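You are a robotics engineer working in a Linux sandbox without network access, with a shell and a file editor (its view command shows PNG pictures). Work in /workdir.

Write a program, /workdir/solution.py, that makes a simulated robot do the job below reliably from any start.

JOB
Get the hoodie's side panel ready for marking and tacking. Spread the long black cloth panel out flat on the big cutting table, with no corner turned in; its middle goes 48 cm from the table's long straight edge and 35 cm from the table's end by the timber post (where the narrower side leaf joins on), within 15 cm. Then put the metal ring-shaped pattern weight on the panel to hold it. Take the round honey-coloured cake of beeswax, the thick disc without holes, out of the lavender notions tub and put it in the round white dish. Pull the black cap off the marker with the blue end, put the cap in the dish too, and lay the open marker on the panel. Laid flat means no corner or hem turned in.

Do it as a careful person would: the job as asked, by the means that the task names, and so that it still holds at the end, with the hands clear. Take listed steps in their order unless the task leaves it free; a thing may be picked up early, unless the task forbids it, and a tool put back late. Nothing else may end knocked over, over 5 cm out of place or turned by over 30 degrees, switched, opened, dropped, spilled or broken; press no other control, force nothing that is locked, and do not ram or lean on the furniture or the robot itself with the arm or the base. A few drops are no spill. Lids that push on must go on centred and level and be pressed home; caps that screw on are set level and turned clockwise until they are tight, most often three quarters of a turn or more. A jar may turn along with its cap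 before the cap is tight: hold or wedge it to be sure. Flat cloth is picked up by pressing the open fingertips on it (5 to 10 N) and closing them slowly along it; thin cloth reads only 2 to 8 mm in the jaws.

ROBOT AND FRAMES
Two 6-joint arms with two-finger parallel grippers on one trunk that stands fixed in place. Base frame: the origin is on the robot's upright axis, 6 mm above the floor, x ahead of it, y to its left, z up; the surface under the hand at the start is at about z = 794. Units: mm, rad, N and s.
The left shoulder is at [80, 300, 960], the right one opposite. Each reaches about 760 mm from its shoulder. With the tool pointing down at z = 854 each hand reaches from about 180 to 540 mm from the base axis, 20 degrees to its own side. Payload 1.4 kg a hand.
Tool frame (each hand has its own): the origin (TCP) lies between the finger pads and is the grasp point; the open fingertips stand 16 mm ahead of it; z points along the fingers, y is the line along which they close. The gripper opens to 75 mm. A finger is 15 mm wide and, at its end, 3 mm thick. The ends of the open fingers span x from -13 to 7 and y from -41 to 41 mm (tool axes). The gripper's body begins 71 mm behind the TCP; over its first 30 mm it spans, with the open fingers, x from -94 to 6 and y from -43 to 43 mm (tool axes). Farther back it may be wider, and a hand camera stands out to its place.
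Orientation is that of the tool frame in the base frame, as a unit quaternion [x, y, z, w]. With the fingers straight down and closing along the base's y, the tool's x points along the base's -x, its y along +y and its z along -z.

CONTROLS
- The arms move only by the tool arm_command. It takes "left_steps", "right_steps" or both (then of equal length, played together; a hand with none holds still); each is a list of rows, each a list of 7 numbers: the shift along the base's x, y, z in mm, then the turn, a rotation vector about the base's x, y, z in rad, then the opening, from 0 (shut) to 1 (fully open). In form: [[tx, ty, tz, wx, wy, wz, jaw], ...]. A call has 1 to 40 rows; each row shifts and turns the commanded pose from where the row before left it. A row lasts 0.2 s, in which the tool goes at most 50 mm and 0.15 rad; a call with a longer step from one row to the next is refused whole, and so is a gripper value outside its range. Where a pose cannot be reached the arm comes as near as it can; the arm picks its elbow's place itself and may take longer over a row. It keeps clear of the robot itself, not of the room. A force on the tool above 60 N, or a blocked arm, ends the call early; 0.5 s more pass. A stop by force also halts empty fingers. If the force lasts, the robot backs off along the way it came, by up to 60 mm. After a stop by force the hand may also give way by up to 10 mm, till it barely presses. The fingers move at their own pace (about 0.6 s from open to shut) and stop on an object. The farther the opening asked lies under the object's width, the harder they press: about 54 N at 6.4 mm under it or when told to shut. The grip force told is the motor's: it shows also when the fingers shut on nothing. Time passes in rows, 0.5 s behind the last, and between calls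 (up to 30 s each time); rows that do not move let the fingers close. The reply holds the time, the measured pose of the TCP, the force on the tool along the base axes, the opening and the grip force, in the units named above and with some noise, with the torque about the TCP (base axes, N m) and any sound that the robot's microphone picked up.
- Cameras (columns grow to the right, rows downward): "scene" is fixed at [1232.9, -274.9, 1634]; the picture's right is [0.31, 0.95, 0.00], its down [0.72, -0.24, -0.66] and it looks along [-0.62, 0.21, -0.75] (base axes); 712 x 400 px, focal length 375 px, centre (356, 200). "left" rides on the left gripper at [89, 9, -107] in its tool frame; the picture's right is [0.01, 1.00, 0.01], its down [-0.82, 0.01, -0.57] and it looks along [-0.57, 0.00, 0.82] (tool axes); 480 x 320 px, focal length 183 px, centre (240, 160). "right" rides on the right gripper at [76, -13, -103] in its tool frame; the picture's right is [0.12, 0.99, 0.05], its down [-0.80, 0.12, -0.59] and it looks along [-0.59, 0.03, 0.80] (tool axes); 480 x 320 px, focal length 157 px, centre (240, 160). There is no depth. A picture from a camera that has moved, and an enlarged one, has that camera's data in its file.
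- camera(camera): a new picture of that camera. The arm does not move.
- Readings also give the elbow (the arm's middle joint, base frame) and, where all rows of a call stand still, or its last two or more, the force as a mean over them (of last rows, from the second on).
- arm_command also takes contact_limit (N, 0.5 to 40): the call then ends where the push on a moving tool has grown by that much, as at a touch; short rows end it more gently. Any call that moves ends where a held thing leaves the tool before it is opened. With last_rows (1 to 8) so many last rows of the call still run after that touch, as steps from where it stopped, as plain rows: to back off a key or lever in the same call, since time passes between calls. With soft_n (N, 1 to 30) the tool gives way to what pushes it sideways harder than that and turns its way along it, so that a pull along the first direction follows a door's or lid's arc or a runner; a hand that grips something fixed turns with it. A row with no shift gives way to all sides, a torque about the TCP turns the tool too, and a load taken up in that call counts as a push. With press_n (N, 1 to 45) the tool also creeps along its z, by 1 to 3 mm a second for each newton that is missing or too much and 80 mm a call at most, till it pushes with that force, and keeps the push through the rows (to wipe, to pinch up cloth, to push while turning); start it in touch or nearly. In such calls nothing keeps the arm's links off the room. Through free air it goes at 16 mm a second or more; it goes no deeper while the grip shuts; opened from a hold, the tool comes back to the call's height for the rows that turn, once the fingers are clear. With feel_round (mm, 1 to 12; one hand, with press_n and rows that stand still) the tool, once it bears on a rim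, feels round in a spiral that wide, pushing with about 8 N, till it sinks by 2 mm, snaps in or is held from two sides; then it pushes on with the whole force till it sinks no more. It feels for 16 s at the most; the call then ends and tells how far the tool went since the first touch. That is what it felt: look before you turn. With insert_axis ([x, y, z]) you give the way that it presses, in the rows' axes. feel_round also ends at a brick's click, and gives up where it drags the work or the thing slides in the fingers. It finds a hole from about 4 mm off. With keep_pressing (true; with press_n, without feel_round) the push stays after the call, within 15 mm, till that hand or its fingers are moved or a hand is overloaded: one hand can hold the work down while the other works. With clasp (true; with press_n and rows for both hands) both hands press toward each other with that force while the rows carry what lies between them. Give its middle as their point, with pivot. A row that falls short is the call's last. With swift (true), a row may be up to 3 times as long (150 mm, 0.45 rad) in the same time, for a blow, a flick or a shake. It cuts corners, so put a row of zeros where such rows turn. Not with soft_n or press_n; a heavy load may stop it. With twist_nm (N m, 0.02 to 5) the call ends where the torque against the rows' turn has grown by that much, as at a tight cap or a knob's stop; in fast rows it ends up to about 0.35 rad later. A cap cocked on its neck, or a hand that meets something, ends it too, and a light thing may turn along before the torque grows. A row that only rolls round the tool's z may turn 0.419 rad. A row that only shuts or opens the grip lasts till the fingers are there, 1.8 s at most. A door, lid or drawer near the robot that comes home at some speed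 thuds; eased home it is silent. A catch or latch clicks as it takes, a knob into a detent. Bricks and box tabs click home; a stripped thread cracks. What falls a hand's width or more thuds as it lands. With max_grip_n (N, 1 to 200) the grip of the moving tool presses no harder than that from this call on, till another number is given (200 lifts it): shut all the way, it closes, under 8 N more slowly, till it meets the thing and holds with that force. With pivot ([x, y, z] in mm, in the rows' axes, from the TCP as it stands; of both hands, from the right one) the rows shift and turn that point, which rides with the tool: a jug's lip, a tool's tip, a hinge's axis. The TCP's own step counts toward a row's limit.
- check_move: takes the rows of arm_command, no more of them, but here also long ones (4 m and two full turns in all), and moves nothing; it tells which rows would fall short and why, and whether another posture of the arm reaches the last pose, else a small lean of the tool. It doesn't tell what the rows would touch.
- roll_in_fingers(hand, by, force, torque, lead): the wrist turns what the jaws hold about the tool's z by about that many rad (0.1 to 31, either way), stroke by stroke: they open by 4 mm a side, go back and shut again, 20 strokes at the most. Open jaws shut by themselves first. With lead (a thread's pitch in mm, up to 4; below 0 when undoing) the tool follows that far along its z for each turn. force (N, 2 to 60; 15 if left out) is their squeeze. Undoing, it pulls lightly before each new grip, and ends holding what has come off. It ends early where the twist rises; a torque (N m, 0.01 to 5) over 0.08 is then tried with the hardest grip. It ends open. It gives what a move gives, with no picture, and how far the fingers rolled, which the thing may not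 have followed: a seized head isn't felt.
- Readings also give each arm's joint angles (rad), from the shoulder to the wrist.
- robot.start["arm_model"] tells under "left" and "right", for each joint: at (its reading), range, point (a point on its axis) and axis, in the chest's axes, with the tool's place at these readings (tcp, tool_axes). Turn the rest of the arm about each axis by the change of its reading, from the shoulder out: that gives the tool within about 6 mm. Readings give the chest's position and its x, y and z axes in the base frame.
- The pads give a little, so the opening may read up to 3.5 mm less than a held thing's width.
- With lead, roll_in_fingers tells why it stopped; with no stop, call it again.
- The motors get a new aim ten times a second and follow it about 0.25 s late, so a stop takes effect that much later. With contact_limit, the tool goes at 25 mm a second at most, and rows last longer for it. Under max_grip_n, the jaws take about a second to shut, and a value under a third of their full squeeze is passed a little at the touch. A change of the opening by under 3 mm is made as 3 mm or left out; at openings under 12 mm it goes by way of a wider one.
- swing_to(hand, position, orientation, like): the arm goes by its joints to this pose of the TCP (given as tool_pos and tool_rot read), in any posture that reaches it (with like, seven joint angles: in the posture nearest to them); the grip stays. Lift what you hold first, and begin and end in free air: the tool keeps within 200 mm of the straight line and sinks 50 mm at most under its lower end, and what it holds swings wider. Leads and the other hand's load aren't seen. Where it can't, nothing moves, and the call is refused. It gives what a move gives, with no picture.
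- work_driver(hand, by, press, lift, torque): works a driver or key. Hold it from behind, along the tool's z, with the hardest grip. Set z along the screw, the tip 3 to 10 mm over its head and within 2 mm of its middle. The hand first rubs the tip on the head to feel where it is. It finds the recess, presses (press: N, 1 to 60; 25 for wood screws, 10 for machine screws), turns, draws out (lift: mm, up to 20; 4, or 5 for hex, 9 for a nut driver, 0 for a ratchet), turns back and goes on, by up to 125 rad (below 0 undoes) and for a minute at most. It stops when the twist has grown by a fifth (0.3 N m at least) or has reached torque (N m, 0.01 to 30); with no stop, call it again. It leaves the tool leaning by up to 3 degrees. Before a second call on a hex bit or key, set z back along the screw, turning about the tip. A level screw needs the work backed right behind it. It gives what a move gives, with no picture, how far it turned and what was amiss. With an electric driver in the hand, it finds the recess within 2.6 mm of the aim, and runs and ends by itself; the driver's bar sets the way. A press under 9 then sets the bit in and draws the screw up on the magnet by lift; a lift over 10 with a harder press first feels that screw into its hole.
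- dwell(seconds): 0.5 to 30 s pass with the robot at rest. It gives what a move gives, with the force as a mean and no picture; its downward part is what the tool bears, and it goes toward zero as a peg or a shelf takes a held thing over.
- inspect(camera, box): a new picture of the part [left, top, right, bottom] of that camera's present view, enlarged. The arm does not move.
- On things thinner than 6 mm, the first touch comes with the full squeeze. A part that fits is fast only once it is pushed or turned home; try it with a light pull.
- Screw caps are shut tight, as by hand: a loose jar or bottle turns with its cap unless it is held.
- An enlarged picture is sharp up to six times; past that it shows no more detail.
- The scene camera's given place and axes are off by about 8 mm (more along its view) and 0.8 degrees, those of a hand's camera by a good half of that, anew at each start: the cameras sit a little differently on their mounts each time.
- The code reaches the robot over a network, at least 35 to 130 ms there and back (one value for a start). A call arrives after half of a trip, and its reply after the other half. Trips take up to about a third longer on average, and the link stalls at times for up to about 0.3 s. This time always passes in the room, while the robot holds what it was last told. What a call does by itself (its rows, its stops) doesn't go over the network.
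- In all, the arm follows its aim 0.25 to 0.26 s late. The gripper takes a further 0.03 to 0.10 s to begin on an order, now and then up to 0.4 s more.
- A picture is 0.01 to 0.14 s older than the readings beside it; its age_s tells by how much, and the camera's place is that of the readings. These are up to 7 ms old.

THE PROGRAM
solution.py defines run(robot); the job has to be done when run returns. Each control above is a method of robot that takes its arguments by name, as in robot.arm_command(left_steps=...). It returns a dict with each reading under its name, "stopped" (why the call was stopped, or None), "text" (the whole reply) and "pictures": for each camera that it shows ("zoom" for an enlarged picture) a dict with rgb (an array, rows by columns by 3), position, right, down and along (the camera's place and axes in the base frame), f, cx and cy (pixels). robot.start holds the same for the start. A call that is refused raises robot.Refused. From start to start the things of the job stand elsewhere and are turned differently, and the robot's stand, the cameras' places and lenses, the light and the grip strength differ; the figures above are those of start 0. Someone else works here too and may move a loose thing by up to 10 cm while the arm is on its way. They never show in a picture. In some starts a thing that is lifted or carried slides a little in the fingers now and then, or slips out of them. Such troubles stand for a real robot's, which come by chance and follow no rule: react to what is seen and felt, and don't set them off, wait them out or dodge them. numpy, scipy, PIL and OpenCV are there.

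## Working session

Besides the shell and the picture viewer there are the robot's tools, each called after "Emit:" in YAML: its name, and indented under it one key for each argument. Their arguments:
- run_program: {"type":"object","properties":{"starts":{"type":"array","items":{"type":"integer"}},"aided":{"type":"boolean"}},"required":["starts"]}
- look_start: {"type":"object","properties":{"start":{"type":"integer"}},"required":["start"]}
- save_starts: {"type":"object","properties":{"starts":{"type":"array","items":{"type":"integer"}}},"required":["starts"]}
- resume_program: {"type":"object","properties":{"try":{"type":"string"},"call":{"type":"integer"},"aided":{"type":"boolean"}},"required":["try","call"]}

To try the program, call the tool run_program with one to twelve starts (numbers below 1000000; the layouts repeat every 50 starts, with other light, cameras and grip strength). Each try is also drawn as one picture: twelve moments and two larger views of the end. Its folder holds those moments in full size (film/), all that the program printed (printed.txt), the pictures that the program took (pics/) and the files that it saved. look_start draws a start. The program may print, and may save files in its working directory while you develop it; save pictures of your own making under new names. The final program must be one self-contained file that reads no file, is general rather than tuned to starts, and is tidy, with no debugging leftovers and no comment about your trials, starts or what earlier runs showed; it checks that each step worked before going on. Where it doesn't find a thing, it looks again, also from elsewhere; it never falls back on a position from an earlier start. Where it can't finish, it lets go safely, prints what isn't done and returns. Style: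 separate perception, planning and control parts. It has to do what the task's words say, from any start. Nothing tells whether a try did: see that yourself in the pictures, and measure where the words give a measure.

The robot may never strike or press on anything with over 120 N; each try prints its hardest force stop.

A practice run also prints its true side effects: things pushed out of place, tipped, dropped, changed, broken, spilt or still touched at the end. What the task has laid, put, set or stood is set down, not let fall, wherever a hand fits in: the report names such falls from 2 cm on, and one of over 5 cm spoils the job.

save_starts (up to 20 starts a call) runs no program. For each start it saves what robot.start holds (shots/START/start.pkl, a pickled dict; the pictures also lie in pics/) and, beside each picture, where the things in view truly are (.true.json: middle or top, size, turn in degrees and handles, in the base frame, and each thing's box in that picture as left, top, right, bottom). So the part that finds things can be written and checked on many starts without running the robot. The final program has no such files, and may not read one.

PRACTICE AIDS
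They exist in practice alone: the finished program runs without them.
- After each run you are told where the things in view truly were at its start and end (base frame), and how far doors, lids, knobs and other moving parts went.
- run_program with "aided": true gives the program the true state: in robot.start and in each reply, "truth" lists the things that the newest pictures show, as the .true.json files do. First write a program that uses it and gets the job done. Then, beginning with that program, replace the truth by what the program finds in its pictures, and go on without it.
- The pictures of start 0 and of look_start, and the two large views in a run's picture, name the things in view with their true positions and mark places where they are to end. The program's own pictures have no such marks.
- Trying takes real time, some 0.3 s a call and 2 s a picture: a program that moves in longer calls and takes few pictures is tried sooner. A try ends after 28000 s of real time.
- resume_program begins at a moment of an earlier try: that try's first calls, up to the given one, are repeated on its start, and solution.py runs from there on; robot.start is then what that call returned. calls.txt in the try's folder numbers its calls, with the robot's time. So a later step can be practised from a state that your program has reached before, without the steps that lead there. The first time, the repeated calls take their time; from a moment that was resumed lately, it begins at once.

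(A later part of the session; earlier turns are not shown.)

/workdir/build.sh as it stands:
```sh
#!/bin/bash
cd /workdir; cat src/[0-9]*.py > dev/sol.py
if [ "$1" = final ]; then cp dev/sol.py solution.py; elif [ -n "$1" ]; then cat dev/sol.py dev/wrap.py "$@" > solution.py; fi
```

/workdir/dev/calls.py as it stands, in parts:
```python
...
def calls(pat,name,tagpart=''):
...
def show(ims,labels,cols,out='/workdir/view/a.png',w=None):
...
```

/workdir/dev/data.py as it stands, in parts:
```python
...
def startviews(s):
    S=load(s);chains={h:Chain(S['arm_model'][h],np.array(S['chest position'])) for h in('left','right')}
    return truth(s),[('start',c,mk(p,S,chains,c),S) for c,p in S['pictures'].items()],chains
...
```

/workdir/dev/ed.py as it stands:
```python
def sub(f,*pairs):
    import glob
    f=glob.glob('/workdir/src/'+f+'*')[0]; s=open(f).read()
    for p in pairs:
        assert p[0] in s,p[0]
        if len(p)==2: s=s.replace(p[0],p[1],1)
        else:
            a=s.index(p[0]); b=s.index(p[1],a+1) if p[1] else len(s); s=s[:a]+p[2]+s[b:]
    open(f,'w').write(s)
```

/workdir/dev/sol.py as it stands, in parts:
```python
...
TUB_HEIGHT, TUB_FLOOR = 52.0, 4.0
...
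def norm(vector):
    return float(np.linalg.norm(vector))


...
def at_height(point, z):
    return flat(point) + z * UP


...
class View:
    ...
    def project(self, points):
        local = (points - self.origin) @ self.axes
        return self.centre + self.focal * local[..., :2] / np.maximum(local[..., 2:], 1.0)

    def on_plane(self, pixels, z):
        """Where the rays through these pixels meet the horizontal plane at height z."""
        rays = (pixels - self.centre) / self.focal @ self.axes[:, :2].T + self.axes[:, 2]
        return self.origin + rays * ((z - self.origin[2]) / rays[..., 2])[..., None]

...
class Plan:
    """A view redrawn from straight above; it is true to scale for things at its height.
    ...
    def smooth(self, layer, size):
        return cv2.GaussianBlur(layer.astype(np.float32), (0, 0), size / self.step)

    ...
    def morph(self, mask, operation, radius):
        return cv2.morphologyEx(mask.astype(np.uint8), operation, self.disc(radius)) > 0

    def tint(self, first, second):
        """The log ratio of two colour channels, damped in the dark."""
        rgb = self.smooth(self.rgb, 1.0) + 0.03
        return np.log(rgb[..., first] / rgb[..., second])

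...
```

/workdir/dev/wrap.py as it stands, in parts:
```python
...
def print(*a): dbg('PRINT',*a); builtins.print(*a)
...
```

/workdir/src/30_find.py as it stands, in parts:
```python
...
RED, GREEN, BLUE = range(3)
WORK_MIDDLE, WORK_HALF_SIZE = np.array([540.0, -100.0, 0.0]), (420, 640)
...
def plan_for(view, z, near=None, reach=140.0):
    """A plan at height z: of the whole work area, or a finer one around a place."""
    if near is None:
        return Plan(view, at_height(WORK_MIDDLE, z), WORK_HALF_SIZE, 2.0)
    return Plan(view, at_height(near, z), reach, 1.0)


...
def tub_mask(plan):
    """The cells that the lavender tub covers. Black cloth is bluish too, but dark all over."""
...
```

```bash
cd /workdir; cat src/60_job.py
```

```text
# ======================================================================================
# The job
# ======================================================================================

class Kind(NamedTuple):
    """One of the things of the job: how it is found, its shape, and how it is gripped."""
    name: str
    find: Callable
    top: float                            # height over the table at which it is sighted
    radius: float                         # half its width between the fingers
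    ends: tuple = None                    # of a long thing, along its axis from where it is sighted
    plan_grasp: Callable = None
    opening: float = MAX_OPENING
    grip_force: float = 50.0
    look_heights: tuple = (80, 50)        # from which a hand looks at it on the way down

    def spine(self, sighting):
        """Points along the thing's middle line."""
        if self.ends is None:
            return np.array([sighting.pos])
        return sighting.pos + np.outer(np.linspace(*self.ends, 7), sighting.axis)


DISH = Kind("dish", find_dish, DISH_HEIGHT, DISH_RADIUS)
RING = Kind("ring weight", find_ring, RING_HEIGHT, RING_RADIUS, None, plan_ring_grasp,
            look_heights=(80, 45, 22))
WAX = Kind("beeswax", find_wax, TUB_FLOOR + WAX_HEIGHT, WAX_RADIUS, None, plan_wax_grasp,
           WAX_OPENING, 25.0)
MARKER = Kind("marker", find_marker, BAND_HEIGHT, MARKER_RADIUS,
              (-BAND_TO_END, MARKER_LENGTH - BAND_TO_END), plan_any_marker_grasp, MARKER_OPENING, 55.0)
CAP = Kind("cap", find_cap, CAP_RADIUS, CAP_RADIUS, (-15, 15), plan_cap_grasp, MARKER_OPENING, 45.0)

PARKING = {"left": Pose(np.array([250.0, 480, 1000]), attitude(30 * DEG, 10 * DEG)),
           "right": Pose(np.array([170.0, -600, 1000]), attitude(-40 * DEG, 10 * DEG))}
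WAITING = Pose(np.array([470.0, -540, 0]), attitude(-25 * DEG, 15 * DEG))     # with a load
# Places from which the hands overlook the work area: hand, x, y, heading and tilt in degrees.
LOOKOUTS = (("right", 310, -300, 0, 3), ("right", 330, -110, 10, 5), ("right", 310, -480, 0, 3),
            ("right", 500, -330, 0, 15), ("right", 490, -170, 10, 15), ("left", 330, 90, -5, 5),
            ("left", 330, 250, 0, 3), ("right", 260, -200, -40, 0))
ATTEMPTS = 5


class Bench:
    """What is known of the work area, and the ways to look at it."""

    def __init__(self, rig):
        self.rig = rig
        self.table_z = TABLE_Z
        self.edge = self.panel = self.tub = None
        self.other_cloth = []
        self.things = {}

    def obstacles(self, *without):
        """The table's edge and all that is known to stand on the table, but for these kinds."""
        z = self.table_z
        found = [Obstacle(outline, 0, z + 10) for outline in self.other_cloth]
        if self.edge:
            found.append(beyond(self.edge))
        if self.tub is not None:
            found.append(Obstacle(self.tub, 0, z + (TUB_HEIGHT if WAX in without else 100)))
        return found + [self.obstacle(kind) for kind in self.things if kind not in without]

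    def obstacle(self, kind):
        return Obstacle(kind.spine(self.things[kind]), kind.radius, self.table_z + kind.top + 4)

    def travel(self, arm, pose, *without):
        """Takes a hand to a pose, or as near as it reaches, over whatever is in the way."""
        pose = need(arm.chain.within_reach(pose), f"the {arm.name} hand cannot reach there")
        pace = 25.0 if arm.load else 45.0
        if norm(pose.pos - arm.pose.pos) < 60 and norm(turn_of(pose.rot @ arm.pose.rot.T)) < 0.3:
            arm.move(pose, pace)
        else:
            arm.play(plan_route(arm.chain, arm.aim, pose, arm.body(), self.obstacles(*without),
                                self.table_z, pace))

    def park(self, *arms):
        """Takes hands out of the way. With a load, the right one stays low over the table."""
        for arm in arms or self.rig.arms:
            waits = arm.load and arm is self.rig.right
            pose = WAITING.raised_to(self.table_z + 45) if waits else PARKING[arm.name]
            if norm(arm.aim.pos - pose.pos) > 40:
                self.travel(arm, pose)

    def note(self, kind, view, near=None):
        """Looks for a thing in a view, and remembers where it is if it is there."""
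        if kind is not WAX and self.tub is not None:
            view = replace(view, hidden=view.hidden.copy())
            view.hide([0.88 * self.tub + 0.12 * self.tub.mean(axis=0)], 0)
        thing = kind.find(view, self.table_z + kind.top, near)
        if thing:
            self.things[kind] = thing
        return thing

    def glance(self, kind):
        """Looks for a thing with the scene camera: where it was, then all over the table."""
        known = self.things.get(kind)
        middle = np.array([420.0, self.tub[:, 1].min() - 190, self.table_z])
        return (known and self.note(kind, self.rig.scene_view(known.pos, 130), known.pos)
                or self.note(kind, self.rig.scene_view(middle, 250)))

    def lookouts(self, near):
        """Views from the free hands, from one place after another, the nearest first."""
        def distance(lookout):
            return norm(near[:2] - [100, 0] - lookout[1:3])

        for name, x, y, yaw, tilt in sorted(LOOKOUTS, key=distance):
            arm = getattr(self.rig, name)
            if not arm.load:
                self.park(self.rig.other(arm))
                self.travel(arm, Pose(np.array([x, y, self.table_z + 165]),
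                                      attitude(*degrees(yaw, tilt))))
                yield self.rig.hand_view(arm)

    def search(self, kind, near):
        """Finds a thing anywhere in the work area with the hands' cameras."""
        self.things.pop(kind, None)
        for view in self.lookouts(near):
            if self.note(kind, view, near) or self.note(kind, view):
                return self.things[kind]
        self.park()
        return need(self.glance(kind) or self.note(kind, self.rig.scene_view()),
                    f"the {kind.name} is nowhere to be seen")

    def locate(self, kind):
        """Where a thing is now."""
        known = self.things.get(kind)
        usual = self.tub.mean(axis=0) - [0, 80, 0] if kind is WAX else WORK_MIDDLE
        return self.glance(kind) or self.search(kind, known.pos if known else usual)

    def recall(self, kind):
        """Where a thing was last seen."""
        return self.things.get(kind) or self.locate(kind)

    def first_seen(self, find, near, name):
        """What a finder sees with the scene camera, or else with a hand's camera."""
        self.park()
        for view in itertools.chain([self.rig.scene_view()], self.lookouts(near)):
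            found = find(view, self.table_z)
            if found is not None:
                return found, view
        raise Trouble(f"the {name} is nowhere to be seen")

    def see_panel(self):
        near = self.panel.middle if self.panel else WORK_MIDDLE
        self.panel, view = self.first_seen(find_panel, near, "panel")
        self.other_cloth = find_other_cloth(view, self.panel)
        return self.panel

    def see_furniture(self):
        self.tub, _ = self.first_seen(find_tub, WORK_MIDDLE, "tub")
        self.edge, _ = self.first_seen(find_long_edge, WORK_MIDDLE, "table's long edge")

    def see_table_end(self):
        """A point on the table's end, from the scene camera or else from the left hand."""
        arm, end = self.rig.left, find_table_end(self.rig.scene_view(), self.edge)
        for y in (150, 50, 250):
            if end is None:
                self.travel(arm, Pose(np.array([580, y, self.table_z + 200]), attitude(0, 38 * DEG)))
                end = find_table_end(self.rig.hand_view(arm), self.edge)
        need(end is not None, "the table's end is not to be seen")
        return end

    def calibrate(self, arm, bare):
        """Finds how a hand's camera sits, from its fingertips against a bare part of the table."""
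        toward = flat(bare - arm.chain.foot)
        tilt = np.arctan2(norm(toward) - 470, 150) - 33 * DEG
        arm.jaw, views = MAX_OPENING, []
        for yaw in yaw_of(toward) + degrees(4, -4, 12, -12, -24):
            if arm.camera_shift is None:
                self.park(self.rig.other(arm))
                place = at_height(arm.chain.foot + 470 * heading(yaw), self.table_z + 160)
                self.travel(arm, Pose(place, attitude(yaw, tilt)))
                pos, rot = arm.pose
                views.append(self.rig.hand_view(arm).moved(pos, rot.T, -pos))
                arm.camera_shift = find_camera_shift(views, arm.opening)

    def align_scene_camera(self):
        """Shifts the scene camera so that it sees the panel where the right hand does."""
        arm, panel = self.rig.right, self.panel
        for back in (130, 170, 90):
            self.travel(arm, Pose(panel.middle - back * heading(panel.yaw) + 100 * UP,
                                  attitude(panel.yaw)))
            by_hand = match_panel(self.rig.hand_view(arm), panel)
            by_scene = match_panel(self.rig.scene_view(), panel)
            if by_hand and by_scene:
                shift = flat(by_hand.middle - by_scene.middle)
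                self.rig.scene_shift += shift
                return shift
        raise Trouble("the right hand does not see the panel")

    def felt_table(self, arm):
        """Takes the table's height from fingertips that stand on it."""
        rise = arm.pose.carry(TIP_CORNER)[2] - self.table_z
        self.table_z += rise
        self.edge.point[2] += rise
        self.rig.scene_shift[2] += rise


class Handler:
    """Takes things up and sets them down."""

    def __init__(self, rig, bench):
        self.rig, self.bench = rig, bench
        self.made_room = False

    def close_in(self, arm, kind, plan_grasp):
        """Lowers a hand over a thing look by look, anew if it has moved; returns the grasp."""
        bench = self.bench
        for _ in range(4):
            bench.park(self.rig.other(arm))
            thing = bench.things[kind]
            grasp = plan_grasp(arm.chain, thing, bench.obstacles(kind))
            for height in kind.look_heights:
                need(grasp, f"the {kind.name} is out of the {arm.name} hand's reach")
                stand_off = 20 * backward(grasp) if kind is WAX else 0
                bench.travel(arm, grasp.shifted(height * UP + stand_off))
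                seen = bench.note(kind, self.rig.hand_view(arm), thing.pos)
                if not seen:
                    bench.search(kind, thing.pos)
                if not seen or norm(flat(seen.pos - thing.pos)) > 30:
                    break
                grasp = (grasp.shifted(seen.pos - thing.pos) if seen.axis is None
                         else plan_grasp(arm.chain, seen, bench.obstacles(kind)))
                thing = seen
            else:
                return need(grasp, f"the {kind.name} is out of the {arm.name} hand's reach")
        raise Trouble(f"the {kind.name} was not seen twice in the same place")

    def make_room(self, arm, grasp):
        """Makes room for the fingers on both sides of the wax, where it is hemmed in in the tub.

        With the fingertips on its top it is slid away from the wall and most of the way back. Its
        upright side moves small things along without upsetting them.
        """
        side = grasp.rot[:, 1] * np.sign((self.bench.tub.mean(axis=0) - grasp.pos) @ grasp.rot[:, 1])
        arm.open_to(13)
        need(arm.touch_down(grasp.shifted(WAX_HEIGHT * UP), 8, 12), "the fingers felt no beeswax")
        arm.push([arm.pose], -5 * UP)
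        arm.shove(25 * side)
        arm.shove(-24 * side)
        arm.lift_off(25)
        arm.open_to(WAX_OPENING)

    def take(self, arm, kind, plan_grasp):
        """Grips a thing where it lies, and lifts it."""
        if arm.load:
            self.put_aside(arm)
        arm.jaw = kind.opening
        grasp = self.close_in(arm, kind, plan_grasp)
        if kind is WAX and Obstacle(self.bench.tub).aside(grasp.pos) < 0 and not self.made_room:
            self.make_room(arm, grasp)
            self.made_room = True
            grasp = self.close_in(arm, kind, plan_grasp)
        tilt = tilt_of(grasp.rot)
        if kind is RING:
            grasp = levelled(grasp, self.bench.things[kind])
        touched = arm.touch_down(grasp, kind.top + 4, 15)
        if kind is WAX:
            arm.open_to(2 * kind.radius + 2)          # slip in between it and its neighbours
            arm.sink(Pose(at_height(arm.pose.pos, grasp.pos[2]), grasp.rot), 10)
        elif touched and arm is self.rig.right and abs(arm.pose.pos[2] - grasp.pos[2]) < 12:
            self.bench.felt_table(arm)
        arm.ease()
        arm.grip(Load(kind, grasp.local(kind.spine(self.bench.things[kind])), tilt))
        del self.bench.things[kind]
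        arm.lift_off(14 if kind is WAX else 25)
        if kind is WAX:
            for back, up in ((12, 35), (20, 65)):
                arm.move(grasp.shifted(back * backward(grasp) + up * UP))

    def able(self, arms, kind, plan_grasp):
        """The first of these hands that can grasp a thing, or None."""
        thing, obstacles = self.bench.things[kind], self.bench.obstacles(kind)
        return next((arm for arm in arms if plan_grasp(arm.chain, thing, obstacles)), None)

    def fetch(self, kind, arms, plan_grasp=None):
        """Gets a thing into one of these hands; if it lies awkwardly, it is moved first."""
        plan_grasp = plan_grasp or kind.plan_grasp
        for _ in range(3):
            for arm in self.rig.arms:
                if arm.holds(kind) and arm in arms:
                    return arm
                if arm.holds(kind):
                    self.put_aside(arm)
            self.bench.locate(kind)
            arm = self.able(arms, kind, plan_grasp)
            if arm:
                self.take(arm, kind, plan_grasp)
                return arm
            helper = need(self.able(self.rig.arms[::-1], kind, kind.plan_grasp),
                          f"the {kind.name} is out of reach")
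            self.take(helper, kind, kind.plan_grasp)
            self.put_aside(helper)
        raise Trouble(f"the {kind.name} cannot be brought to hand")

    def set_down(self, arm, pose, late=25):
        """Lowers what a hand holds until it bears, at most `late` below the pose, and lets go."""
        kind, spine, _ = arm.load
        if arm.touch_down(pose, 10, late):
            arm.ease()
        points = arm.pose.carry(spine)
        arm.open_to(arm.opening + 10)
        axis = kind.ends and unit(flat(points[-1] - points[0]))
        self.bench.things[kind] = Sighting(points[0] - (kind.ends[0] * axis if kind.ends else 0), axis)
        arm.lift_off(45)

    def put_aside(self, arm, keep_clear=None):
        """Sets what a hand holds down on a bare spot of the table."""
        bench, (kind, spine, tilt) = self.bench, arm.load
        keep_clear = bench.panel.outline if keep_clear is None else keep_clear
        obstacles = bench.obstacles() + [Obstacle(keep_clear, 0, bench.table_z)]
        spot = need(plan_spare_spot(arm.chain, spine, tilt, self.rig.right.chain, bench.table_z,
                                    obstacles), f"there is no bare spot for the {kind.name}")
        bench.park(self.rig.other(arm))
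        bench.travel(arm, spot.shifted(35 * UP))
        self.set_down(arm, spot)
        bench.park(arm)

    def put_on_panel(self, arm, plan_spot):
        """Sets what a hand holds down on the panel, following the panel if that is moved."""
        bench = self.bench
        for _ in range(3):
            middle = at_height(bench.panel.middle, bench.table_z + 2)
            panel = bench.panel.moved(middle, bench.panel.yaw)
            spot = need(plan_spot(panel), f"the panel has no spot for the {arm.load.kind.name}")
            bench.travel(arm, spot.shifted(35 * UP))
            now = match_panel(self.rig.scene_view(), panel)
            if not now or norm(now.middle - panel.middle) < 12:
                break
            bench.panel = now
        self.set_down(arm, spot)

    def put_in_dish(self, arm, plan_spot, late):
        """Sets what a hand holds down in the dish, as the hand's own camera sees the dish."""
        bench = self.bench
        for _ in range(4):
            dish = bench.recall(DISH)
            spot = need(plan_spot(dish), f"the {arm.name} hand cannot reach into the dish")
            bench.travel(arm, spot.shifted(65 * UP), arm.load.kind)
            view = self.rig.hand_view(arm)
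            seen = fit_dish(view, dish.pos) or bench.note(DISH, view, dish.pos) or bench.locate(DISH)
            bench.things[DISH] = seen
            if norm(flat(seen.pos - dish.pos)) < 25:
                self.set_down(arm, spot.shifted(seen.pos - dish.pos), late)
                return
        raise Trouble("the dish was not seen twice in the same place")


class Job:
    """The steps of the job. Each one starts from the state of things and can be tried again."""

    def __init__(self, robot):
        self.rig = Rig(robot)
        self.left, self.right = self.rig.arms
        self.bench = Bench(self.rig)
        self.handler = Handler(self.rig, self.bench)
        self.goal = self.spread = None
        self.uncapped = False

    def steps(self):
        """Each step's name, what does it, and what tells that it is done."""
        return (("spreading the panel", self.spread_panel, self.panel_is_spread),
                ("weighting the panel", self.weight_panel, lambda: self.is_on_panel(RING)),
                ("putting the beeswax in the dish", self.move_wax,
                 lambda: self.is_in_dish(WAX, honey_mask)),
                ("pulling the cap off", self.pull_cap, lambda: self.uncapped),
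                ("putting the cap in the dish", self.move_cap, lambda: self.is_in_dish(CAP, cap_mask)),
                ("laying the marker on the panel", self.lay_marker,
                 lambda: self.is_on_panel(MARKER)))

    def get_ready(self):
        bench = self.bench
        for arm in self.rig.arms:
            arm.jaw = MAX_OPENING
            arm.line(arm.aim.raised_to(960))
        bench.see_furniture()
        bench.see_panel()
        end = bench.see_table_end()
        for arm in self.rig.arms:
            bench.calibrate(arm, bench.edge.goal(end))
        end += bench.align_scene_camera()
        bench.see_furniture()
        self.spread, self.goal = bench.see_panel(), bench.edge.goal(end)

    # ---- Checks

    def panel_miss(self):
        return norm(flat(self.bench.panel.middle - self.goal))

    def things_within(self, outlines):
        """The kinds of things that were last seen within any of these outlines, or touching."""
        areas = [Obstacle(outline) for outline in outlines]
        return [kind for kind, thing in self.bench.things.items()
                if kind is not DISH and room_beside(kind.spine(thing), areas) < kind.radius + 3]

    def panel_is_flat(self):
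        """Whether its hem reaches as far as it should; things that lie on it may hide a corner."""
        panel = self.bench.panel
        slack = 30 if self.things_within([panel.outline]) else 8
        dbg('flat', panel.shortfall(self.spread).max(), panel.area / self.spread.area, 'miss', self.panel_miss(), 'goal', self.goal)
        return panel.shortfall(self.spread).max() < slack and panel.area > 0.85 * self.spread.area

    def panel_is_spread(self):
        self.bench.see_panel()
        return self.panel_is_flat() and self.panel_miss() < GOAL_TOLERANCE - 8

    def is_laid(self, kind):
        """Whether no hand holds a thing; if so, the hands are taken out of the view."""
        held = any(arm.holds(kind) for arm in self.rig.arms)
        if not held:
            self.bench.park()
        return not held

    def is_on_panel(self, kind):
        if not self.is_laid(kind):
            return False
        points = kind.spine(self.bench.locate(kind))
        outside = Obstacle(self.bench.see_panel().outline).aside(points)
        dbg('on panel', kind.name, outside)
        return np.median(outside) < -15 and outside.max() < 20

    def is_in_dish(self, kind, mask_of):
        if not self.is_laid(kind):
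            return False
        bench = self.bench
        dish = bench.locate(DISH).pos
        bench.things[kind] = (find_in_dish(self.rig.scene_view(dish, 130), dish, mask_of)
                              or bench.locate(kind))
        dbg('in dish', kind.name, bench.things[kind].pos - dish)
        return norm(flat(bench.things[kind].pos - dish)) < DISH_RADIUS - CAP_RADIUS

    # ---- The panel

    def spread_panel(self):
        """Draws the panel most of the way, smooths it if need be, and pushes it the rest."""
        self.bench.see_panel()
        if self.panel_miss() > GOAL_TOLERANCE + SLIDE_LEAD:
            self.slide(SLIDE_LEAD)
        for _ in range(2):
            if not self.panel_is_flat():
                self.drag(plan_smoothing(self.right.chain, self.bench.panel, self.spread))
        if self.panel_miss() > GOAL_TOLERANCE - 40:
            self.slide(0.0)

    def slide(self, ahead):
        bench = self.bench
        for kind in (RING, DISH, MARKER):
            bench.locate(kind)
        self.drag(plan_slide(self.right.chain, bench.see_panel(), self.goal, ahead, bench.obstacles()))

    def drag(self, way):
        """Clears the panel's way, presses the open fingertips on it and takes it along."""
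        bench, arm, panel = self.bench, self.right, self.bench.panel
        need(way, "the hand cannot take the panel where it belongs")
        hems = [pose.carry(way[0].local(panel.outline)) for pose in way]
        if arm.load:
            self.handler.put_aside(arm, np.vstack(hems))
        for kind in self.things_within(hems):
            self.handler.put_aside(self.handler.fetch(kind, [arm]), np.vstack(hems))
        arm.jaw = SLIDE_OPENING
        bench.park(self.left)
        bench.travel(arm, way[0].shifted(50 * UP))
        now = match_panel(self.rig.scene_view(), panel)
        need(now and norm(now.middle - panel.middle) < 20, "the panel is no longer where it was")
        need(arm.touch_down(way[0], 22, 35), "the fingers felt no table under the panel")
        bench.felt_table(arm)
        way = [pose.shifted((arm.pose.pos[2] - way[0].pos[2]) * UP) for pose in way]
        arm.push(way[:1], -7 * UP)
        arm.push(way[1:], -7 * UP + 1.5 * unit(flat(way[-1].pos - way[0].pos)))
        arm.lift_off(45)
        bench.see_panel()

    def weight_panel(self):
        arm = self.handler.fetch(RING, [self.right])
        self.handler.put_on_panel(arm, lambda panel: plan_ring_spot(
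            arm.chain, panel, arm.load.tilt, self.bench.obstacles()))

    # ---- The wax

    def reaching_dish(self, arms, tilt):
        """Those of the hands that reach into the dish."""
        dish = self.bench.recall(DISH).pos
        return [arm for arm in arms
                if plan_wax_spot(arm.chain, dish - 20 * UP, tilt, [])]

    def move_wax(self):
        """Sets the wax on the dish's floor, a little to one side to leave room for the cap."""
        def plan_spot(dish):
            away = unit(flat(dish.pos - self.left.chain.foot))
            return plan_wax_spot(arm.chain, dish.pos + 5 * away - (DISH_HEIGHT - DISH_FLOOR) * UP,
                                 arm.load.tilt, self.bench.obstacles(WAX, DISH))

        arm = self.handler.fetch(WAX, self.reaching_dish([self.right, self.left], WAX_TILT))
        self.handler.put_in_dish(arm, plan_spot, 25)

    # ---- The marker

    def pull_cap(self):
        holder, puller = self.right, self.left
        if holder.holds(MARKER):
            self.handler.put_aside(holder)            # to take a fresh hold
        self.handler.fetch(MARKER, [holder], plan_marker_grasp)
        self.bench.travel(holder, Meeting.barrel)
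        holder.settle(Meeting.barrel, 3)
        self.grip_cap()
        start = puller.pose
        self.uncapped = need(self.rig.pull_apart(puller, holder, Meeting.to_tip),
                             "the cap does not come off")
        puller.line(start.shifted(25 * Meeting.to_tip))

    def grip_cap(self):
        """Finds the held marker's cap from several sides, and grips it."""
        arm, views = self.left, []
        arm.jaw = CAP_OPENING
        lookouts = [Pose.putting(arm.camera, place, Meeting.looking)
                    for place in Meeting.camera_places]
        self.bench.travel(arm, lookouts[0].shifted([-30, 60, 0]))
        for lookout in lookouts:
            arm.move(lookout, 20)
            views.append(self.rig.hand_view(arm, mask_other=False))
        cap = need(find_held_cap(views, Meeting.grip, Meeting.possible_axes()),
                   "the cap is not to be seen on the held marker")
        grasp = Meeting.cap.shifted(cap.pos - Meeting.place)
        before = grasp.shifted(grasp.rot @ [-25, 0, -28])
        arm.move(before.shifted(35 * UP), 20)
        arm.move(before)
        arm.settle(grasp)
        swivel = angle_about(Meeting.hinge, Meeting.to_tip, cap.axis)
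        if abs(swivel) > 15 * DEG:                    # steer it back
            arm.open_to(2 * CAP_RADIUS + 10)
            straight = turn(-swivel * Meeting.hinge) @ cap.axis
            arm.settle(grasp.shifted(GRIP_TO_CAP * (straight - cap.axis)))
        arm.grip(self.load_of_puller(CAP, 0.0))

    @staticmethod
    def load_of_puller(kind, behind_cap):
        sighting = Sighting(Meeting.place - behind_cap * Meeting.to_tip, Meeting.to_tip)
        return Load(kind, Meeting.cap.local(kind.spine(sighting)), CAP_TILT - 10 * DEG)

    def move_cap(self):
        bench = self.bench
        need(self.uncapped, "the cap is still on the marker")
        bench.park(self.right)
        wax, dish = bench.things.get(WAX), bench.things.get(DISH)
        wax_offset = wax.pos - dish.pos if wax and dish else 0
        arm = self.handler.fetch(CAP, self.reaching_dish([self.left, self.right], CAP_TILT))
        self.handler.put_in_dish(arm, lambda dish: plan_cap_spot(
            arm.chain, dish.pos, dish.pos + wax_offset, arm.load.spine,
            bench.obstacles(WAX, DISH)), -2)

    def lay_marker(self):
        need(self.uncapped, "the cap is still on the marker")
        arm = self.handler.fetch(MARKER, [self.right], plan_marker_grasp)
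        self.bench.park(self.left)
        self.handler.put_on_panel(arm, lambda panel: plan_marker_spot(
            arm.chain, panel, self.bench.obstacles()))

    # ---- When something goes wrong

    def attempt(self, name, do, done, check_first=False):
        """Does a step until it is seen to be done; tells whether it is."""
        for tried in range(ATTEMPTS):
            try:
                if (tried or check_first) and done():
                    return True
                do()
                if done():
                    return True
                print(f"{name}: not right yet")
            except Trouble as trouble:
                print(f"{name}: {trouble}")
                self.get_clear()
        return False

    def get_clear(self):
        """After a trouble: parts the hands if both are at the marker, and lifts them clear."""
        self.uncapped |= self.rig.heard_pop
        with suppress(Trouble):
            self.rig.rest()
        if self.left.holds(CAP) and not self.right.holds(MARKER) and not self.uncapped:
            self.left.load = self.load_of_puller(MARKER, BAND_TO_GRIP + GRIP_TO_CAP)
        with suppress(Trouble):
            if self.right.holds(MARKER) and not self.uncapped:
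                for arm in self.rig.arms:
                    arm.line(arm.pose, 12)
                if norm(self.left.pose.pos - Meeting.place) < 80:
                    self.left.open_to(CAP_OPENING)
                    self.left.line(self.left.pose.shifted(self.left.pose.rot @ [-35, 0, -45]))
        for arm in self.rig.arms:
            with suppress(Trouble):
                if arm.pose.pos[2] < self.bench.table_z + 50:
                    arm.lift_off(50)

    def finish(self):
        """Sets down whatever is still held, and takes the hands clear."""
        for arm in self.rig.arms:
            with suppress(Trouble):
                if arm.load:
                    self.handler.put_aside(arm)
                self.bench.park(arm)


def run(robot):
    job = Job(robot)
    steps, done = job.steps(), []
    if job.attempt("measuring out the panel's place", job.get_ready, lambda: job.goal is not None):
        done = [step for step in steps if job.attempt(*step)]
        done = [step for step in done if job.attempt(*step, check_first=True)]
    job.finish()
    if len(done) < len(steps):
        print("Not done: " + ", ".join(step[0] for step in steps if step not in done))
```

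```bash
cd /workdir; cat src/20_view.py; cat dev/t_tub.py; cat dev/calls.py; cat dev/t_wz.py
```

```text
# ======================================================================================
# Perception: cameras and plan views
# ======================================================================================

@dataclass
class View:
    """A picture with its camera; `hidden` marks the pixels that the robot itself covers."""
    rgb: np.ndarray
    origin: np.ndarray
    axes: np.ndarray                      # columns: right, down, along
    focal: float
    centre: np.ndarray
    hidden: np.ndarray

    @classmethod
    def of(cls, picture):
        rgb = np.asarray(picture["rgb"], np.float32)
        axes = np.column_stack([picture[key] for key in ("right", "down", "along")])
        return cls(rgb, np.array(picture["position"], float), axes, picture["f"],
                   np.array([picture["cx"], picture["cy"]]) - 0.5,
                   np.zeros(rgb.shape[:2], np.uint8))

    def moved(self, pivot, rotation, shift):
        """The same picture, with its camera turned about a pivot and shifted."""
        return replace(self, origin=pivot + rotation @ (self.origin - pivot) + shift,
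                       axes=rotation @ self.axes)

    def depth(self, points):
        return (points - self.origin) @ self.axes[:, 2]

    def project(self, points):
        local = (points - self.origin) @ self.axes
        return self.centre + self.focal * local[..., :2] / np.maximum(local[..., 2:], 1.0)

    def on_plane(self, pixels, z):
        """Where the rays through these pixels meet the horizontal plane at height z."""
        rays = (pixels - self.centre) / self.focal @ self.axes[:, :2].T + self.axes[:, 2]
        return self.origin + rays * ((z - self.origin[2]) / rays[..., 2])[..., None]

    def hide(self, parts, margin):
        """Marks convex parts as covering the picture, with a margin in mm around them."""
        for part in parts:
            ahead = part[self.depth(part) > 8]
            if len(ahead) >= 3:
                outline = cv2.convexHull(self.project(ahead).astype(np.int32))
                pad = margin * self.focal / self.depth(ahead).max()
                cv2.fillConvexPoly(self.hidden, outline, 1)
                cv2.polylines(self.hidden, [outline], True, 1, int(min(2 * pad + 1, 200)))


class Plan:
    """A view redrawn from straight above; it is true to scale for things at its height.

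    Rows run along the heading `yaw`, columns to the left of it. Colours are relative to the
    table's white.
    """

    def __init__(self, view, middle, half_size, step, yaw=0.0):
        self.step = step
        self.axes = np.array([heading(yaw), heading(yaw + np.pi / 2)])
        half_size = np.broadcast_to(half_size, 2)
        self.corner = np.asarray(middle, float) - half_size @ self.axes
        self.points = self.world(np.stack(np.indices((2 * half_size / step).astype(int) + 1), -1))
        pixels = np.clip(view.project(self.points), -9, 9999).astype(np.float32)
        blur = 0.35 * step * view.focal / max(norm(middle - view.origin), 1.0)
        rgb = cv2.remap(cv2.GaussianBlur(view.rgb, (0, 0), blur), pixels, None, cv2.INTER_LINEAR,
                        borderMode=cv2.BORDER_REPLICATE)
        covered = cv2.remap(view.hidden, pixels, None, cv2.INTER_NEAREST, borderValue=1)
        self.seen = (covered == 0) & (view.depth(self.points) > 10)
        sample = rgb[self.seen] if self.seen.any() else rgb.reshape(-1, 3)
        paleness = sample.min(axis=1)
        white = np.median(sample[paleness >= np.percentile(paleness, 75)], axis=0)
        self.rgb = (rgb + 4) / (white + 4)
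        self.grey = self.rgb.mean(axis=2)

    def world(self, cells):
        return self.corner + self.step * np.asarray(cells, float) @ self.axes

    def cells(self, points):
        return (points - self.corner) @ self.axes.T / self.step

    def sample(self, layer, points):
        """A layer's values under points in the base frame."""
        cells = np.moveaxis(self.cells(np.atleast_2d(points)), -1, 0)
        return ndimage.map_coordinates(np.asarray(layer, float), cells, order=1, mode="nearest")

    def fill(self, points):
        """The cells within the convex outline of points in the base frame."""
        mask = np.zeros(self.seen.shape, np.uint8)
        corners = self.cells(points)[:, ::-1].round().astype(np.int32)
        return cv2.fillConvexPoly(mask, cv2.convexHull(corners), 1) > 0

    def smooth(self, layer, size):
        return cv2.GaussianBlur(layer.astype(np.float32), (0, 0), size / self.step)

    def disc(self, radius):
        width = 2 * int(round(radius / self.step)) + 1
        return cv2.getStructuringElement(cv2.MORPH_ELLIPSE, (width, width))

    def morph(self, mask, operation, radius):
        return cv2.morphologyEx(mask.astype(np.uint8), operation, self.disc(radius)) > 0

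    def tint(self, first, second):
        """The log ratio of two colour channels, damped in the dark."""
        rgb = self.smooth(self.rgb, 1.0) + 0.03
        return np.log(rgb[..., first] / rgb[..., second])

    def blobs(self, mask, least_area):
        """The mask's connected parts of at least this area, the largest first."""
        count, labels, stats, _ = cv2.connectedComponentsWithStats(mask.astype(np.uint8))
        areas = stats[:, cv2.CC_STAT_AREA] * self.step ** 2
        return [labels == i for i in sorted(range(1, count), key=lambda i: -areas[i])
                if areas[i] >= least_area]

    def outline(self, mask):
        contours, _ = cv2.findContours(mask.astype(np.uint8), cv2.RETR_EXTERNAL,
                                       cv2.CHAIN_APPROX_NONE)
        return self.world(max(contours, key=len)[:, 0, ::-1])

    def edge_field(self):
        """Edges as complex numbers: twice the angle of their normal, and a strength up to 1.

        Whether an edge runs from dark to bright or the other way makes no difference.
        """
        image = self.smooth(np.log(self.rgb + 0.1), max(0.8, 0.6 * self.step))
        along, across = np.gradient(image, self.step, axis=(0, 1))
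        field = ((along + 1j * across) ** 2).mean(axis=2)
        power = (along ** 2 + across ** 2).mean(axis=2)
        clear = self.morph(self.seen, cv2.MORPH_ERODE, 2 * self.step)
        noise = 6 * np.percentile(power[clear], 30) if clear.any() else 1.0
        return clear * field / (power + noise + 0.006 ** 2)

from calls import *
import data
o=[]
for s in range(40):
    T,V,_=data.startviews(s); v=next(x[2] for x in V if x[1]=='scene'); t=find_tub(v,800); o.append((0 if t is None else round(cv2.contourArea(t[:,:2].astype(np.float32))/1000),s))
for pat in sys.argv[1:]:
  for lab,v,a,T,(tag,r) in itertools.chain(calls(pat,'find_tub'),calls(pat,'find_panel','is_on_panel')):
    if v.origin[2]>1400: t=find_tub(v,*a); o.append((0 if t is None else round(cv2.contourArea(t[:,:2].astype(np.float32))/1000),lab))
o.sort(key=lambda x:x[0]); print(len(o),o[:8],o[-8:])
import sys,pickle,glob,numpy as np,cv2
sys.path.insert(0,'/workdir/dev')
import sol
from sol import *
sol.dbg=lambda *a:None
np.set_printoptions(precision=1,suppress=True,linewidth=200)
def calls(pat,name,tagpart=''):
    for d in sorted(glob.glob('/workdir/runs/'+pat)):
        try: C=pickle.load(open(d+'/calls.pkl','rb')); L=pickle.load(open(d+'/log.pkl','rb'))
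        except Exception: continue
        T={}; j=0
        for i,n,v,a in C:
            while j<=i:
                for x in L[j][1].get('truth') or []: T[x['name']]=x
                j+=1
            if n==name and tagpart in L[i][0]:
                v=View(**v); v.rgb=v.rgb.astype(np.float32)
                yield d.split('/')[-1].replace('_start','/')+f':{i}',v,a,dict(T),(L[i][0],next(L[k][1] for k in range(i,-1,-1) if 'right_tool_rot' in L[k][1]))
def show(ims,labels,cols,out='/workdir/view/a.png',w=None):
    from PIL import Image
    o=[]
    for im,l in zip(ims,labels):
        im=np.clip(im,0,255).astype(np.uint8)
        if w: im=cv2.resize(im,(w,int(w*im.shape[0]/im.shape[1])),interpolation=cv2.INTER_AREA if w<im.shape[1] else cv2.INTER_CUBIC)
        im=im.copy(); cv2.putText(im,l,(3,12),0,0.4,(255,0,0),1); o.append(im)
    h=max(i.shape[0] for i in o); W=max(i.shape[1] for i in o); o=[np.pad(i,((0,h-i.shape[0]),(0,W-i.shape[1]),(0,0))) for i in o]
    while len(o)%cols: o.append(np.zeros_like(o[0]))
    Image.fromarray(np.vstack([np.hstack(o[i:i+cols]) for i in range(0,len(o),cols)])).save(out)
from calls import *
import sol
ref=sol.refined; D={}
for lab,v,a,T,(tag,r) in calls(sys.argv[1],'find_wax','close_in'):
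    run,i=lab.split(':'); D.setdefault(run,[]).append((int(i),v,a))
for run,vs in D.items():
    L=pickle.load(open('/workdir/runs/'+run.replace('/','_start')+'/log.pkl','rb')); k=next((i for i,(t,r) in enumerate(L) if t.startswith('push<make_room')),None)
    if k is None: continue
    r=L[k][1]; h='left' if 'left_steps' in r['kw'] else 'right'; z=Pose(np.array(r[h+'_tool_pos']),Rotation.from_quat(r[h+'_tool_rot']).as_matrix()).carry(TIP_CORNER)[2]
    use=[x for x in vs if x[0]<k][-2:]+[x for x in vs if x[0]>k][:2]; e=[]
    for f in (lambda v,t,*a:t,ref):
        sol.refined=f; e.append([round(s.pos[2]-z) if s else None for s in (find_wax(v,*a) for i,v,a in use)])
    print(run,h[0],'plane',round(use[0][2][0]-z),'circle',e[0],'refined',e[1])
```

```bash
cd /workdir; ./build.sh; cd dev; cat > t_tub2.py <<'EOF'
from calls import *
import data
ims=[];labs=[]
def add(v,z,lab):
    plan = Plan(v, at_height(WORK_MIDDLE, z + TUB_HEIGHT), WORK_HALF_SIZE, 3.0)
    m=tub_mask(plan); im=np.clip(plan.rgb*200,0,255)*(0.4+0.6*plan.seen[...,None])
    lav=plan.seen & (plan.tint(BLUE, RED) > 0.2) & (plan.tint(BLUE, GREEN) > 0.14)
    im2=im.copy(); im2[lav&(plan.rgb[...,BLUE]>=0.27)]=(0,255,0); im2[lav&(plan.rgb[...,BLUE]<0.27)]=(255,0,0); im2[lav&(plan.grey>=0.85)]=(255,255,0)
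    im[plan.morph(m,cv2.MORPH_GRADIENT,3)]=(255,0,0)
    ims.append(np.hstack([im[::-1,::-1],im2[::-1,::-1]])); labs.append(lab)
for s in (21,25,31,32):
    T,V,_=data.startviews(s); v=next(x[2] for x in V if x[1]=='scene'); add(v,800,str(s))
for lab,v,a,T,(tag,r) in itertools.chain(calls('026*127','find_tub'),calls('026*136','find_tub')):
    if v.origin[2]>1400 and len(ims)<8: add(v,a[0],lab)
show(ims,labs,2)
EOF
python3 t_tub2.py
```

```text
(no output)
```

View /workdir/view/a.png

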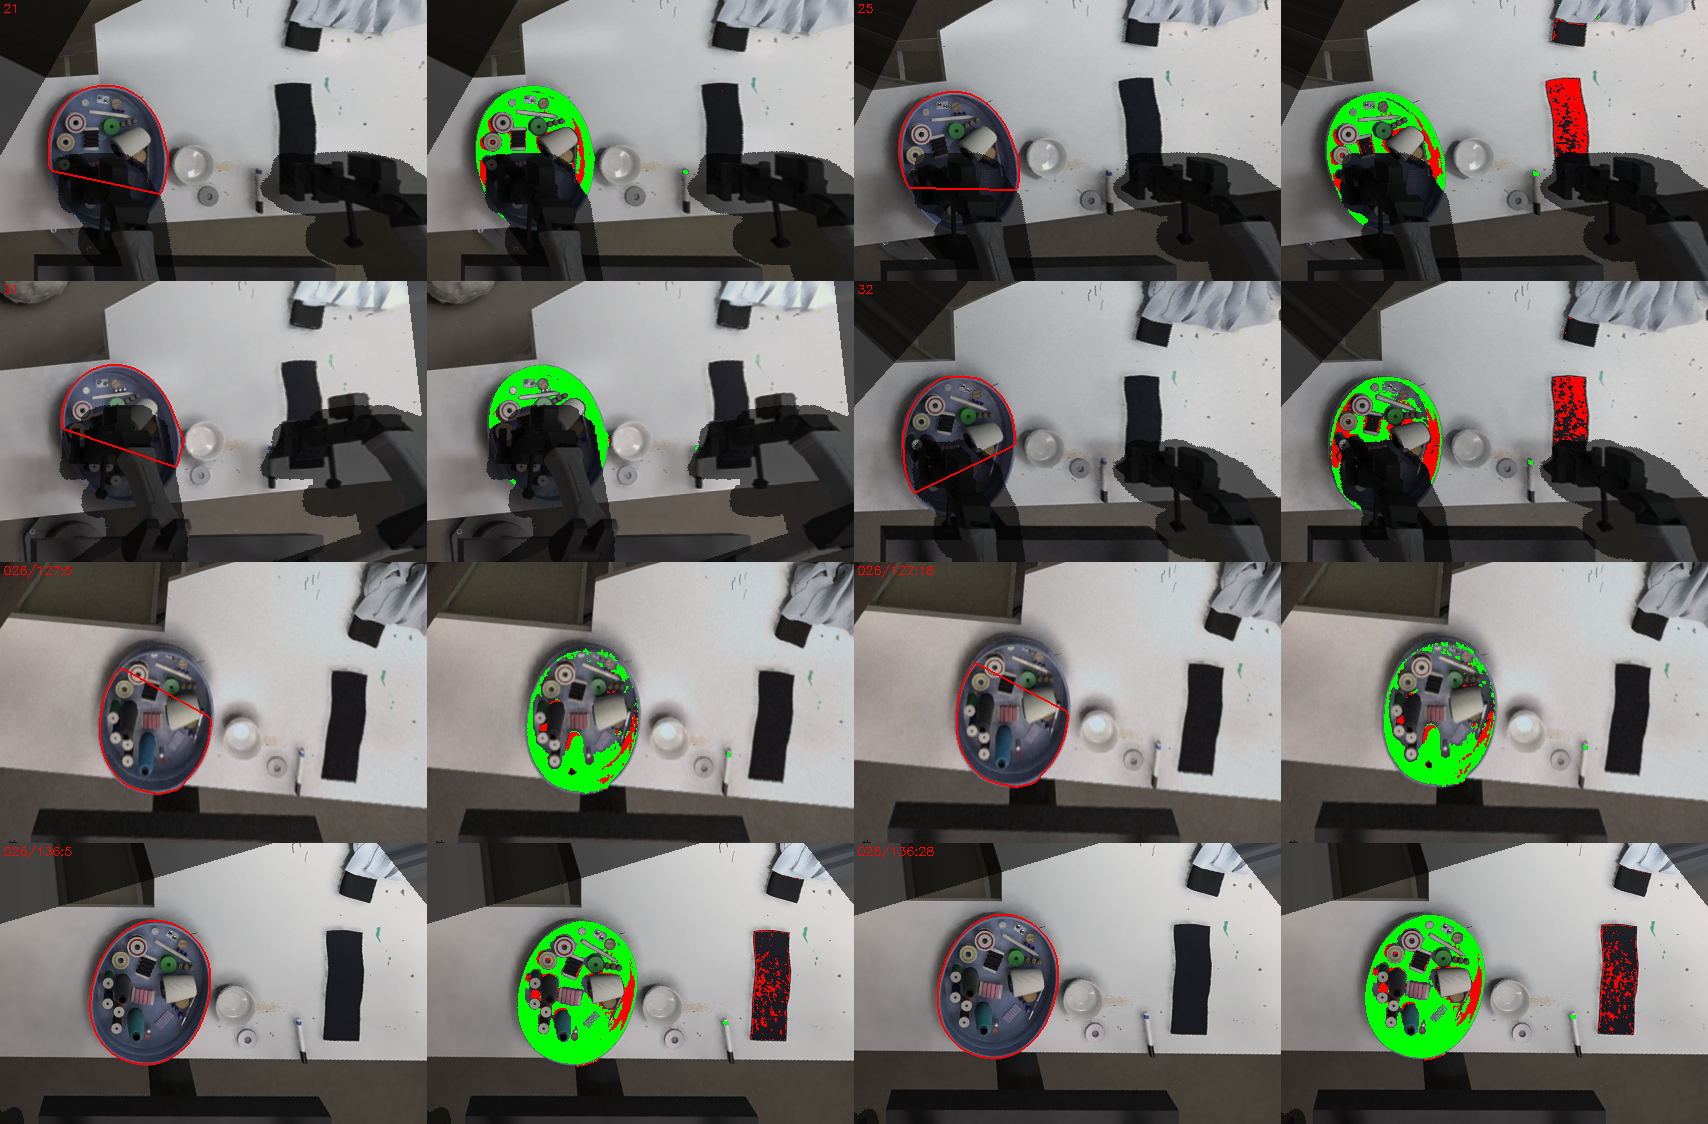

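```bash
cd /workdir/dev; cat > t_tub3.py <<'EOF'
from calls import *
import data
rows=[]
for lab,v,a,T,(tag,r) in calls(sys.argv[1],'find_tub'):
    if v.origin[2]<1400 or 'notions tub' not in T or int(lab.split(':')[1])>12: continue
    plan = Plan(v, at_height(WORK_MIDDLE, a[0] + TUB_HEIGHT), WORK_HALF_SIZE, 3.0)
    t=T['notions tub']; c=np.array(t.get('middle') or t.get('top'))
    d=np.linalg.norm((plan.points-c)[...,:2],axis=2)
    br=plan.smooth(plan.tint(BLUE,RED),3); bg=plan.smooth(plan.tint(BLUE,GREEN),3)
    ins=(d<150)&(d>120)&plan.seen; out=(d>250)&(d<330)&plan.seen&(plan.grey<0.85)&(plan.rgb[...,2]>0.27)
    rows.append((lab,np.percentile(br[ins],[40,70]),np.percentile(bg[ins],[40,70]),np.percentile(br[out],[90,99]),np.percentile(bg[out],[90,99])))
np.set_printoptions(precision=2)
rows.sort(key=lambda r:r[1][0])
for r in rows[:8]+rows[-3:]: print(*r)
rows.sort(key=lambda r:-r[4][1]); print()
for r in rows[:6]: print(*r)
print(len(rows), t)
EOF
python3 t_tub3.py '02[0-6]*'
```

```text
Traceback (most recent call last):
  File "/workdir/dev/t_tub3.py", line 8, in <module>
    d=np.linalg.norm((plan.points-c)[...,:2],axis=2)
                      ~~~~~~~~~~~^~
TypeError: unsupported operand type(s) for -: 'float' and 'NoneType'
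```

```bash
cd /workdir/dev; python3 - <<'EOF'
from calls import *
for lab,v,a,T,(tag,r) in calls('026*127','find_tub'):
    print(T['notions tub']); break
EOF
```

```text
Traceback (most recent call last):
  File "<stdin>", line 3, in <module>
KeyError: 'notions tub'
```

```bash
cd /workdir/dev; python3 - <<'EOF'
from calls import *
for lab,v,a,T,(tag,r) in calls('026*','find_tub'):
    if 'notions tub' in T: print(lab,T['notions tub']); break
EOF
```

```text
026/126:20 {'name': 'notions tub', 'centre': [472.0, 134.0, 835.0], 'size': [334.0, 416.0, 52.0], 'yaw': -80.0, 'tilt': 0, 'foot_top_z': [809.0, 861.0]}
```

```bash
cd /workdir/dev; sed -i "s/t.get('middle') or t.get('top')/t['centre']/; s/ or int(lab.split(':')\[1\])>12//" t_tub3.py; python3 t_tub3.py '02[0-6]*'
```

```text
026/127:18 [0.04 0.23] [0.   0.18] [-0.02 -0.  ] [-0.    0.01]
025/121:5 [0.06 0.27] [0.05 0.17] [0.02 0.03] [0.02 0.03]
022/106:18 [0.07 0.29] [0.05 0.2 ] [0.01 0.03] [0.01 0.02]
026/128:18 [0.07 0.32] [0.04 0.25] [0.02 0.03] [0.01 0.02]
023/107:28 [0.08 0.36] [0.06 0.27] [0.02 0.04] [0.01 0.03]
022/107:28 [0.09 0.36] [0.06 0.27] [0.02 0.04] [0.01 0.03]
024/107:28 [0.09 0.36] [0.06 0.27] [0.02 0.04] [0.01 0.03]
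022/112:18 [0.09 0.28] [0.05 0.2 ] [0.02 0.03] [0.01 0.02]
022/102:18 [0.25 0.4 ] [0.18 0.3 ] [0.   0.04] [0.01 0.02]
025/102:18 [0.25 0.4 ] [0.18 0.3 ] [0.   0.04] [0.01 0.02]
021/124:18 [0.26 0.39] [0.18 0.26] [0.02 0.03] [0.01 0.02]

025/115:18 [0.17 0.4 ] [0.07 0.26] [0.03 0.13] [0.02 0.08]
024/115:18 [0.17 0.41] [0.07 0.26] [0.03 0.13] [0.02 0.08]
025/123:18 [0.23 0.4 ] [0.17 0.32] [0.03 0.07] [0.02 0.04]
025/121:18 [0.12 0.34] [0.05 0.21] [0.03 0.06] [0.02 0.04]
021/113:18 [0.09 0.27] [0.05 0.2 ] [0.01 0.03] [0.01 0.04]
026/132:18 [0.14 0.28] [0.12 0.23] [0.02 0.03] [0.01 0.04]
56 {'name': 'notions tub', 'centre': [472.0, 65.0, 821.0], 'size': [334.0, 416.0, 52.0], 'yaw': -90.0, 'tilt': 0, 'foot_top_z': [795.0, 847.0]}
```

```bash
cd /workdir; python3 - <<'EOF'
import sys; sys.path.insert(0,'dev')
from ed import sub
sub('30',("(plan.tint(BLUE, RED) > 0.2) & (plan.tint(BLUE, GREEN) > 0.14)","(plan.tint(BLUE, RED) > 0.12) & (plan.tint(BLUE, GREEN) > 0.1)"))
EOF
./build.sh; cd dev; python3 t_tub.py '02[0-6]*'
```

```text
300 [(0, 21), (0, 31), (0, '022/102:186'), (0, '022/102:189'), (0, '022/102:194'), (92, 25), (99, 14), (106, 32)] [(133, '021/129:214'), (133, '026/128:77'), (133, '026/128:200'), (133, '026/128:203'), (133, '026/128:209'), (136, 4), (137, 11), (143, 17)]
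```

```bash
cd /workdir/dev; cat > t_tub4.py <<'EOF'
from calls import *
rows=[]
for f in ('find_ring','find_marker','find_dish'):
  for lab,v,a,T,(tag,r) in calls(sys.argv[1],f):
    if 'notions tub' not in T: continue
    plan=plan_for(v,*a,200.) if len(a)>1 else plan_for(v,*a)
    c=np.array(T['notions tub']['centre']); m=tub_mask(plan)
    q=v.on_plane(v.project(plan.points[m]),c[2]) if m.any() else np.zeros((0,3))
    out=(np.linalg.norm((q-c)[:,:2]/[208,167],axis=1)>1.45).sum()*plan.step**2
    if out>300:
        im=np.clip(plan.rgb*200,0,255)*(0.4+0.6*plan.seen[...,None]); im[plan.morph(m,cv2.MORPH_GRADIENT,plan.step)]=(255,0,0)
        rows.append((out,lab+f[4:],im[::-1,::-1]))
rows.sort(key=lambda r:-r[0]); print([(r[0],r[1]) for r in rows])
if rows: show([r[2] for r in rows[:12]],[r[1] for r in rows[:12]],4,w=350)
EOF
python3 t_tub4.py '02[1-6]*'
```

```text
[(np.float64(5448.0), '026/127:77_ring'), (np.float64(5200.0), '026/127:136_ring'), (np.float64(5192.0), '026/127:57_ring'), (np.float64(4261.0), '026/127:170_ring'), (np.float64(4136.0), '025/115:47_ring'), (np.float64(3948.0), '026/127:93_ring'), (np.float64(3656.0), '026/127:51_ring'), (np.float64(3370.0), '026/127:93_ring'), (np.float64(3308.0), '026/127:83_ring'), (np.float64(2948.0), '026/127:160_ring'), (np.float64(2784.0), '026/127:170_ring'), (np.float64(2468.0), '026/127:150_ring'), (np.float64(2087.0), '021/10:74_ring'), (np.float64(1676.0), '025/115:45_ring'), (np.float64(1572.0), '026/132:51_ring'), (np.float64(1132.0), '026/127:160_ring'), (np.float64(1043.0), '026/133:50_ring'), (np.float64(656.0), '021/10:72_ring'), (np.float64(476.0), '026/127:113_ring')]
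```

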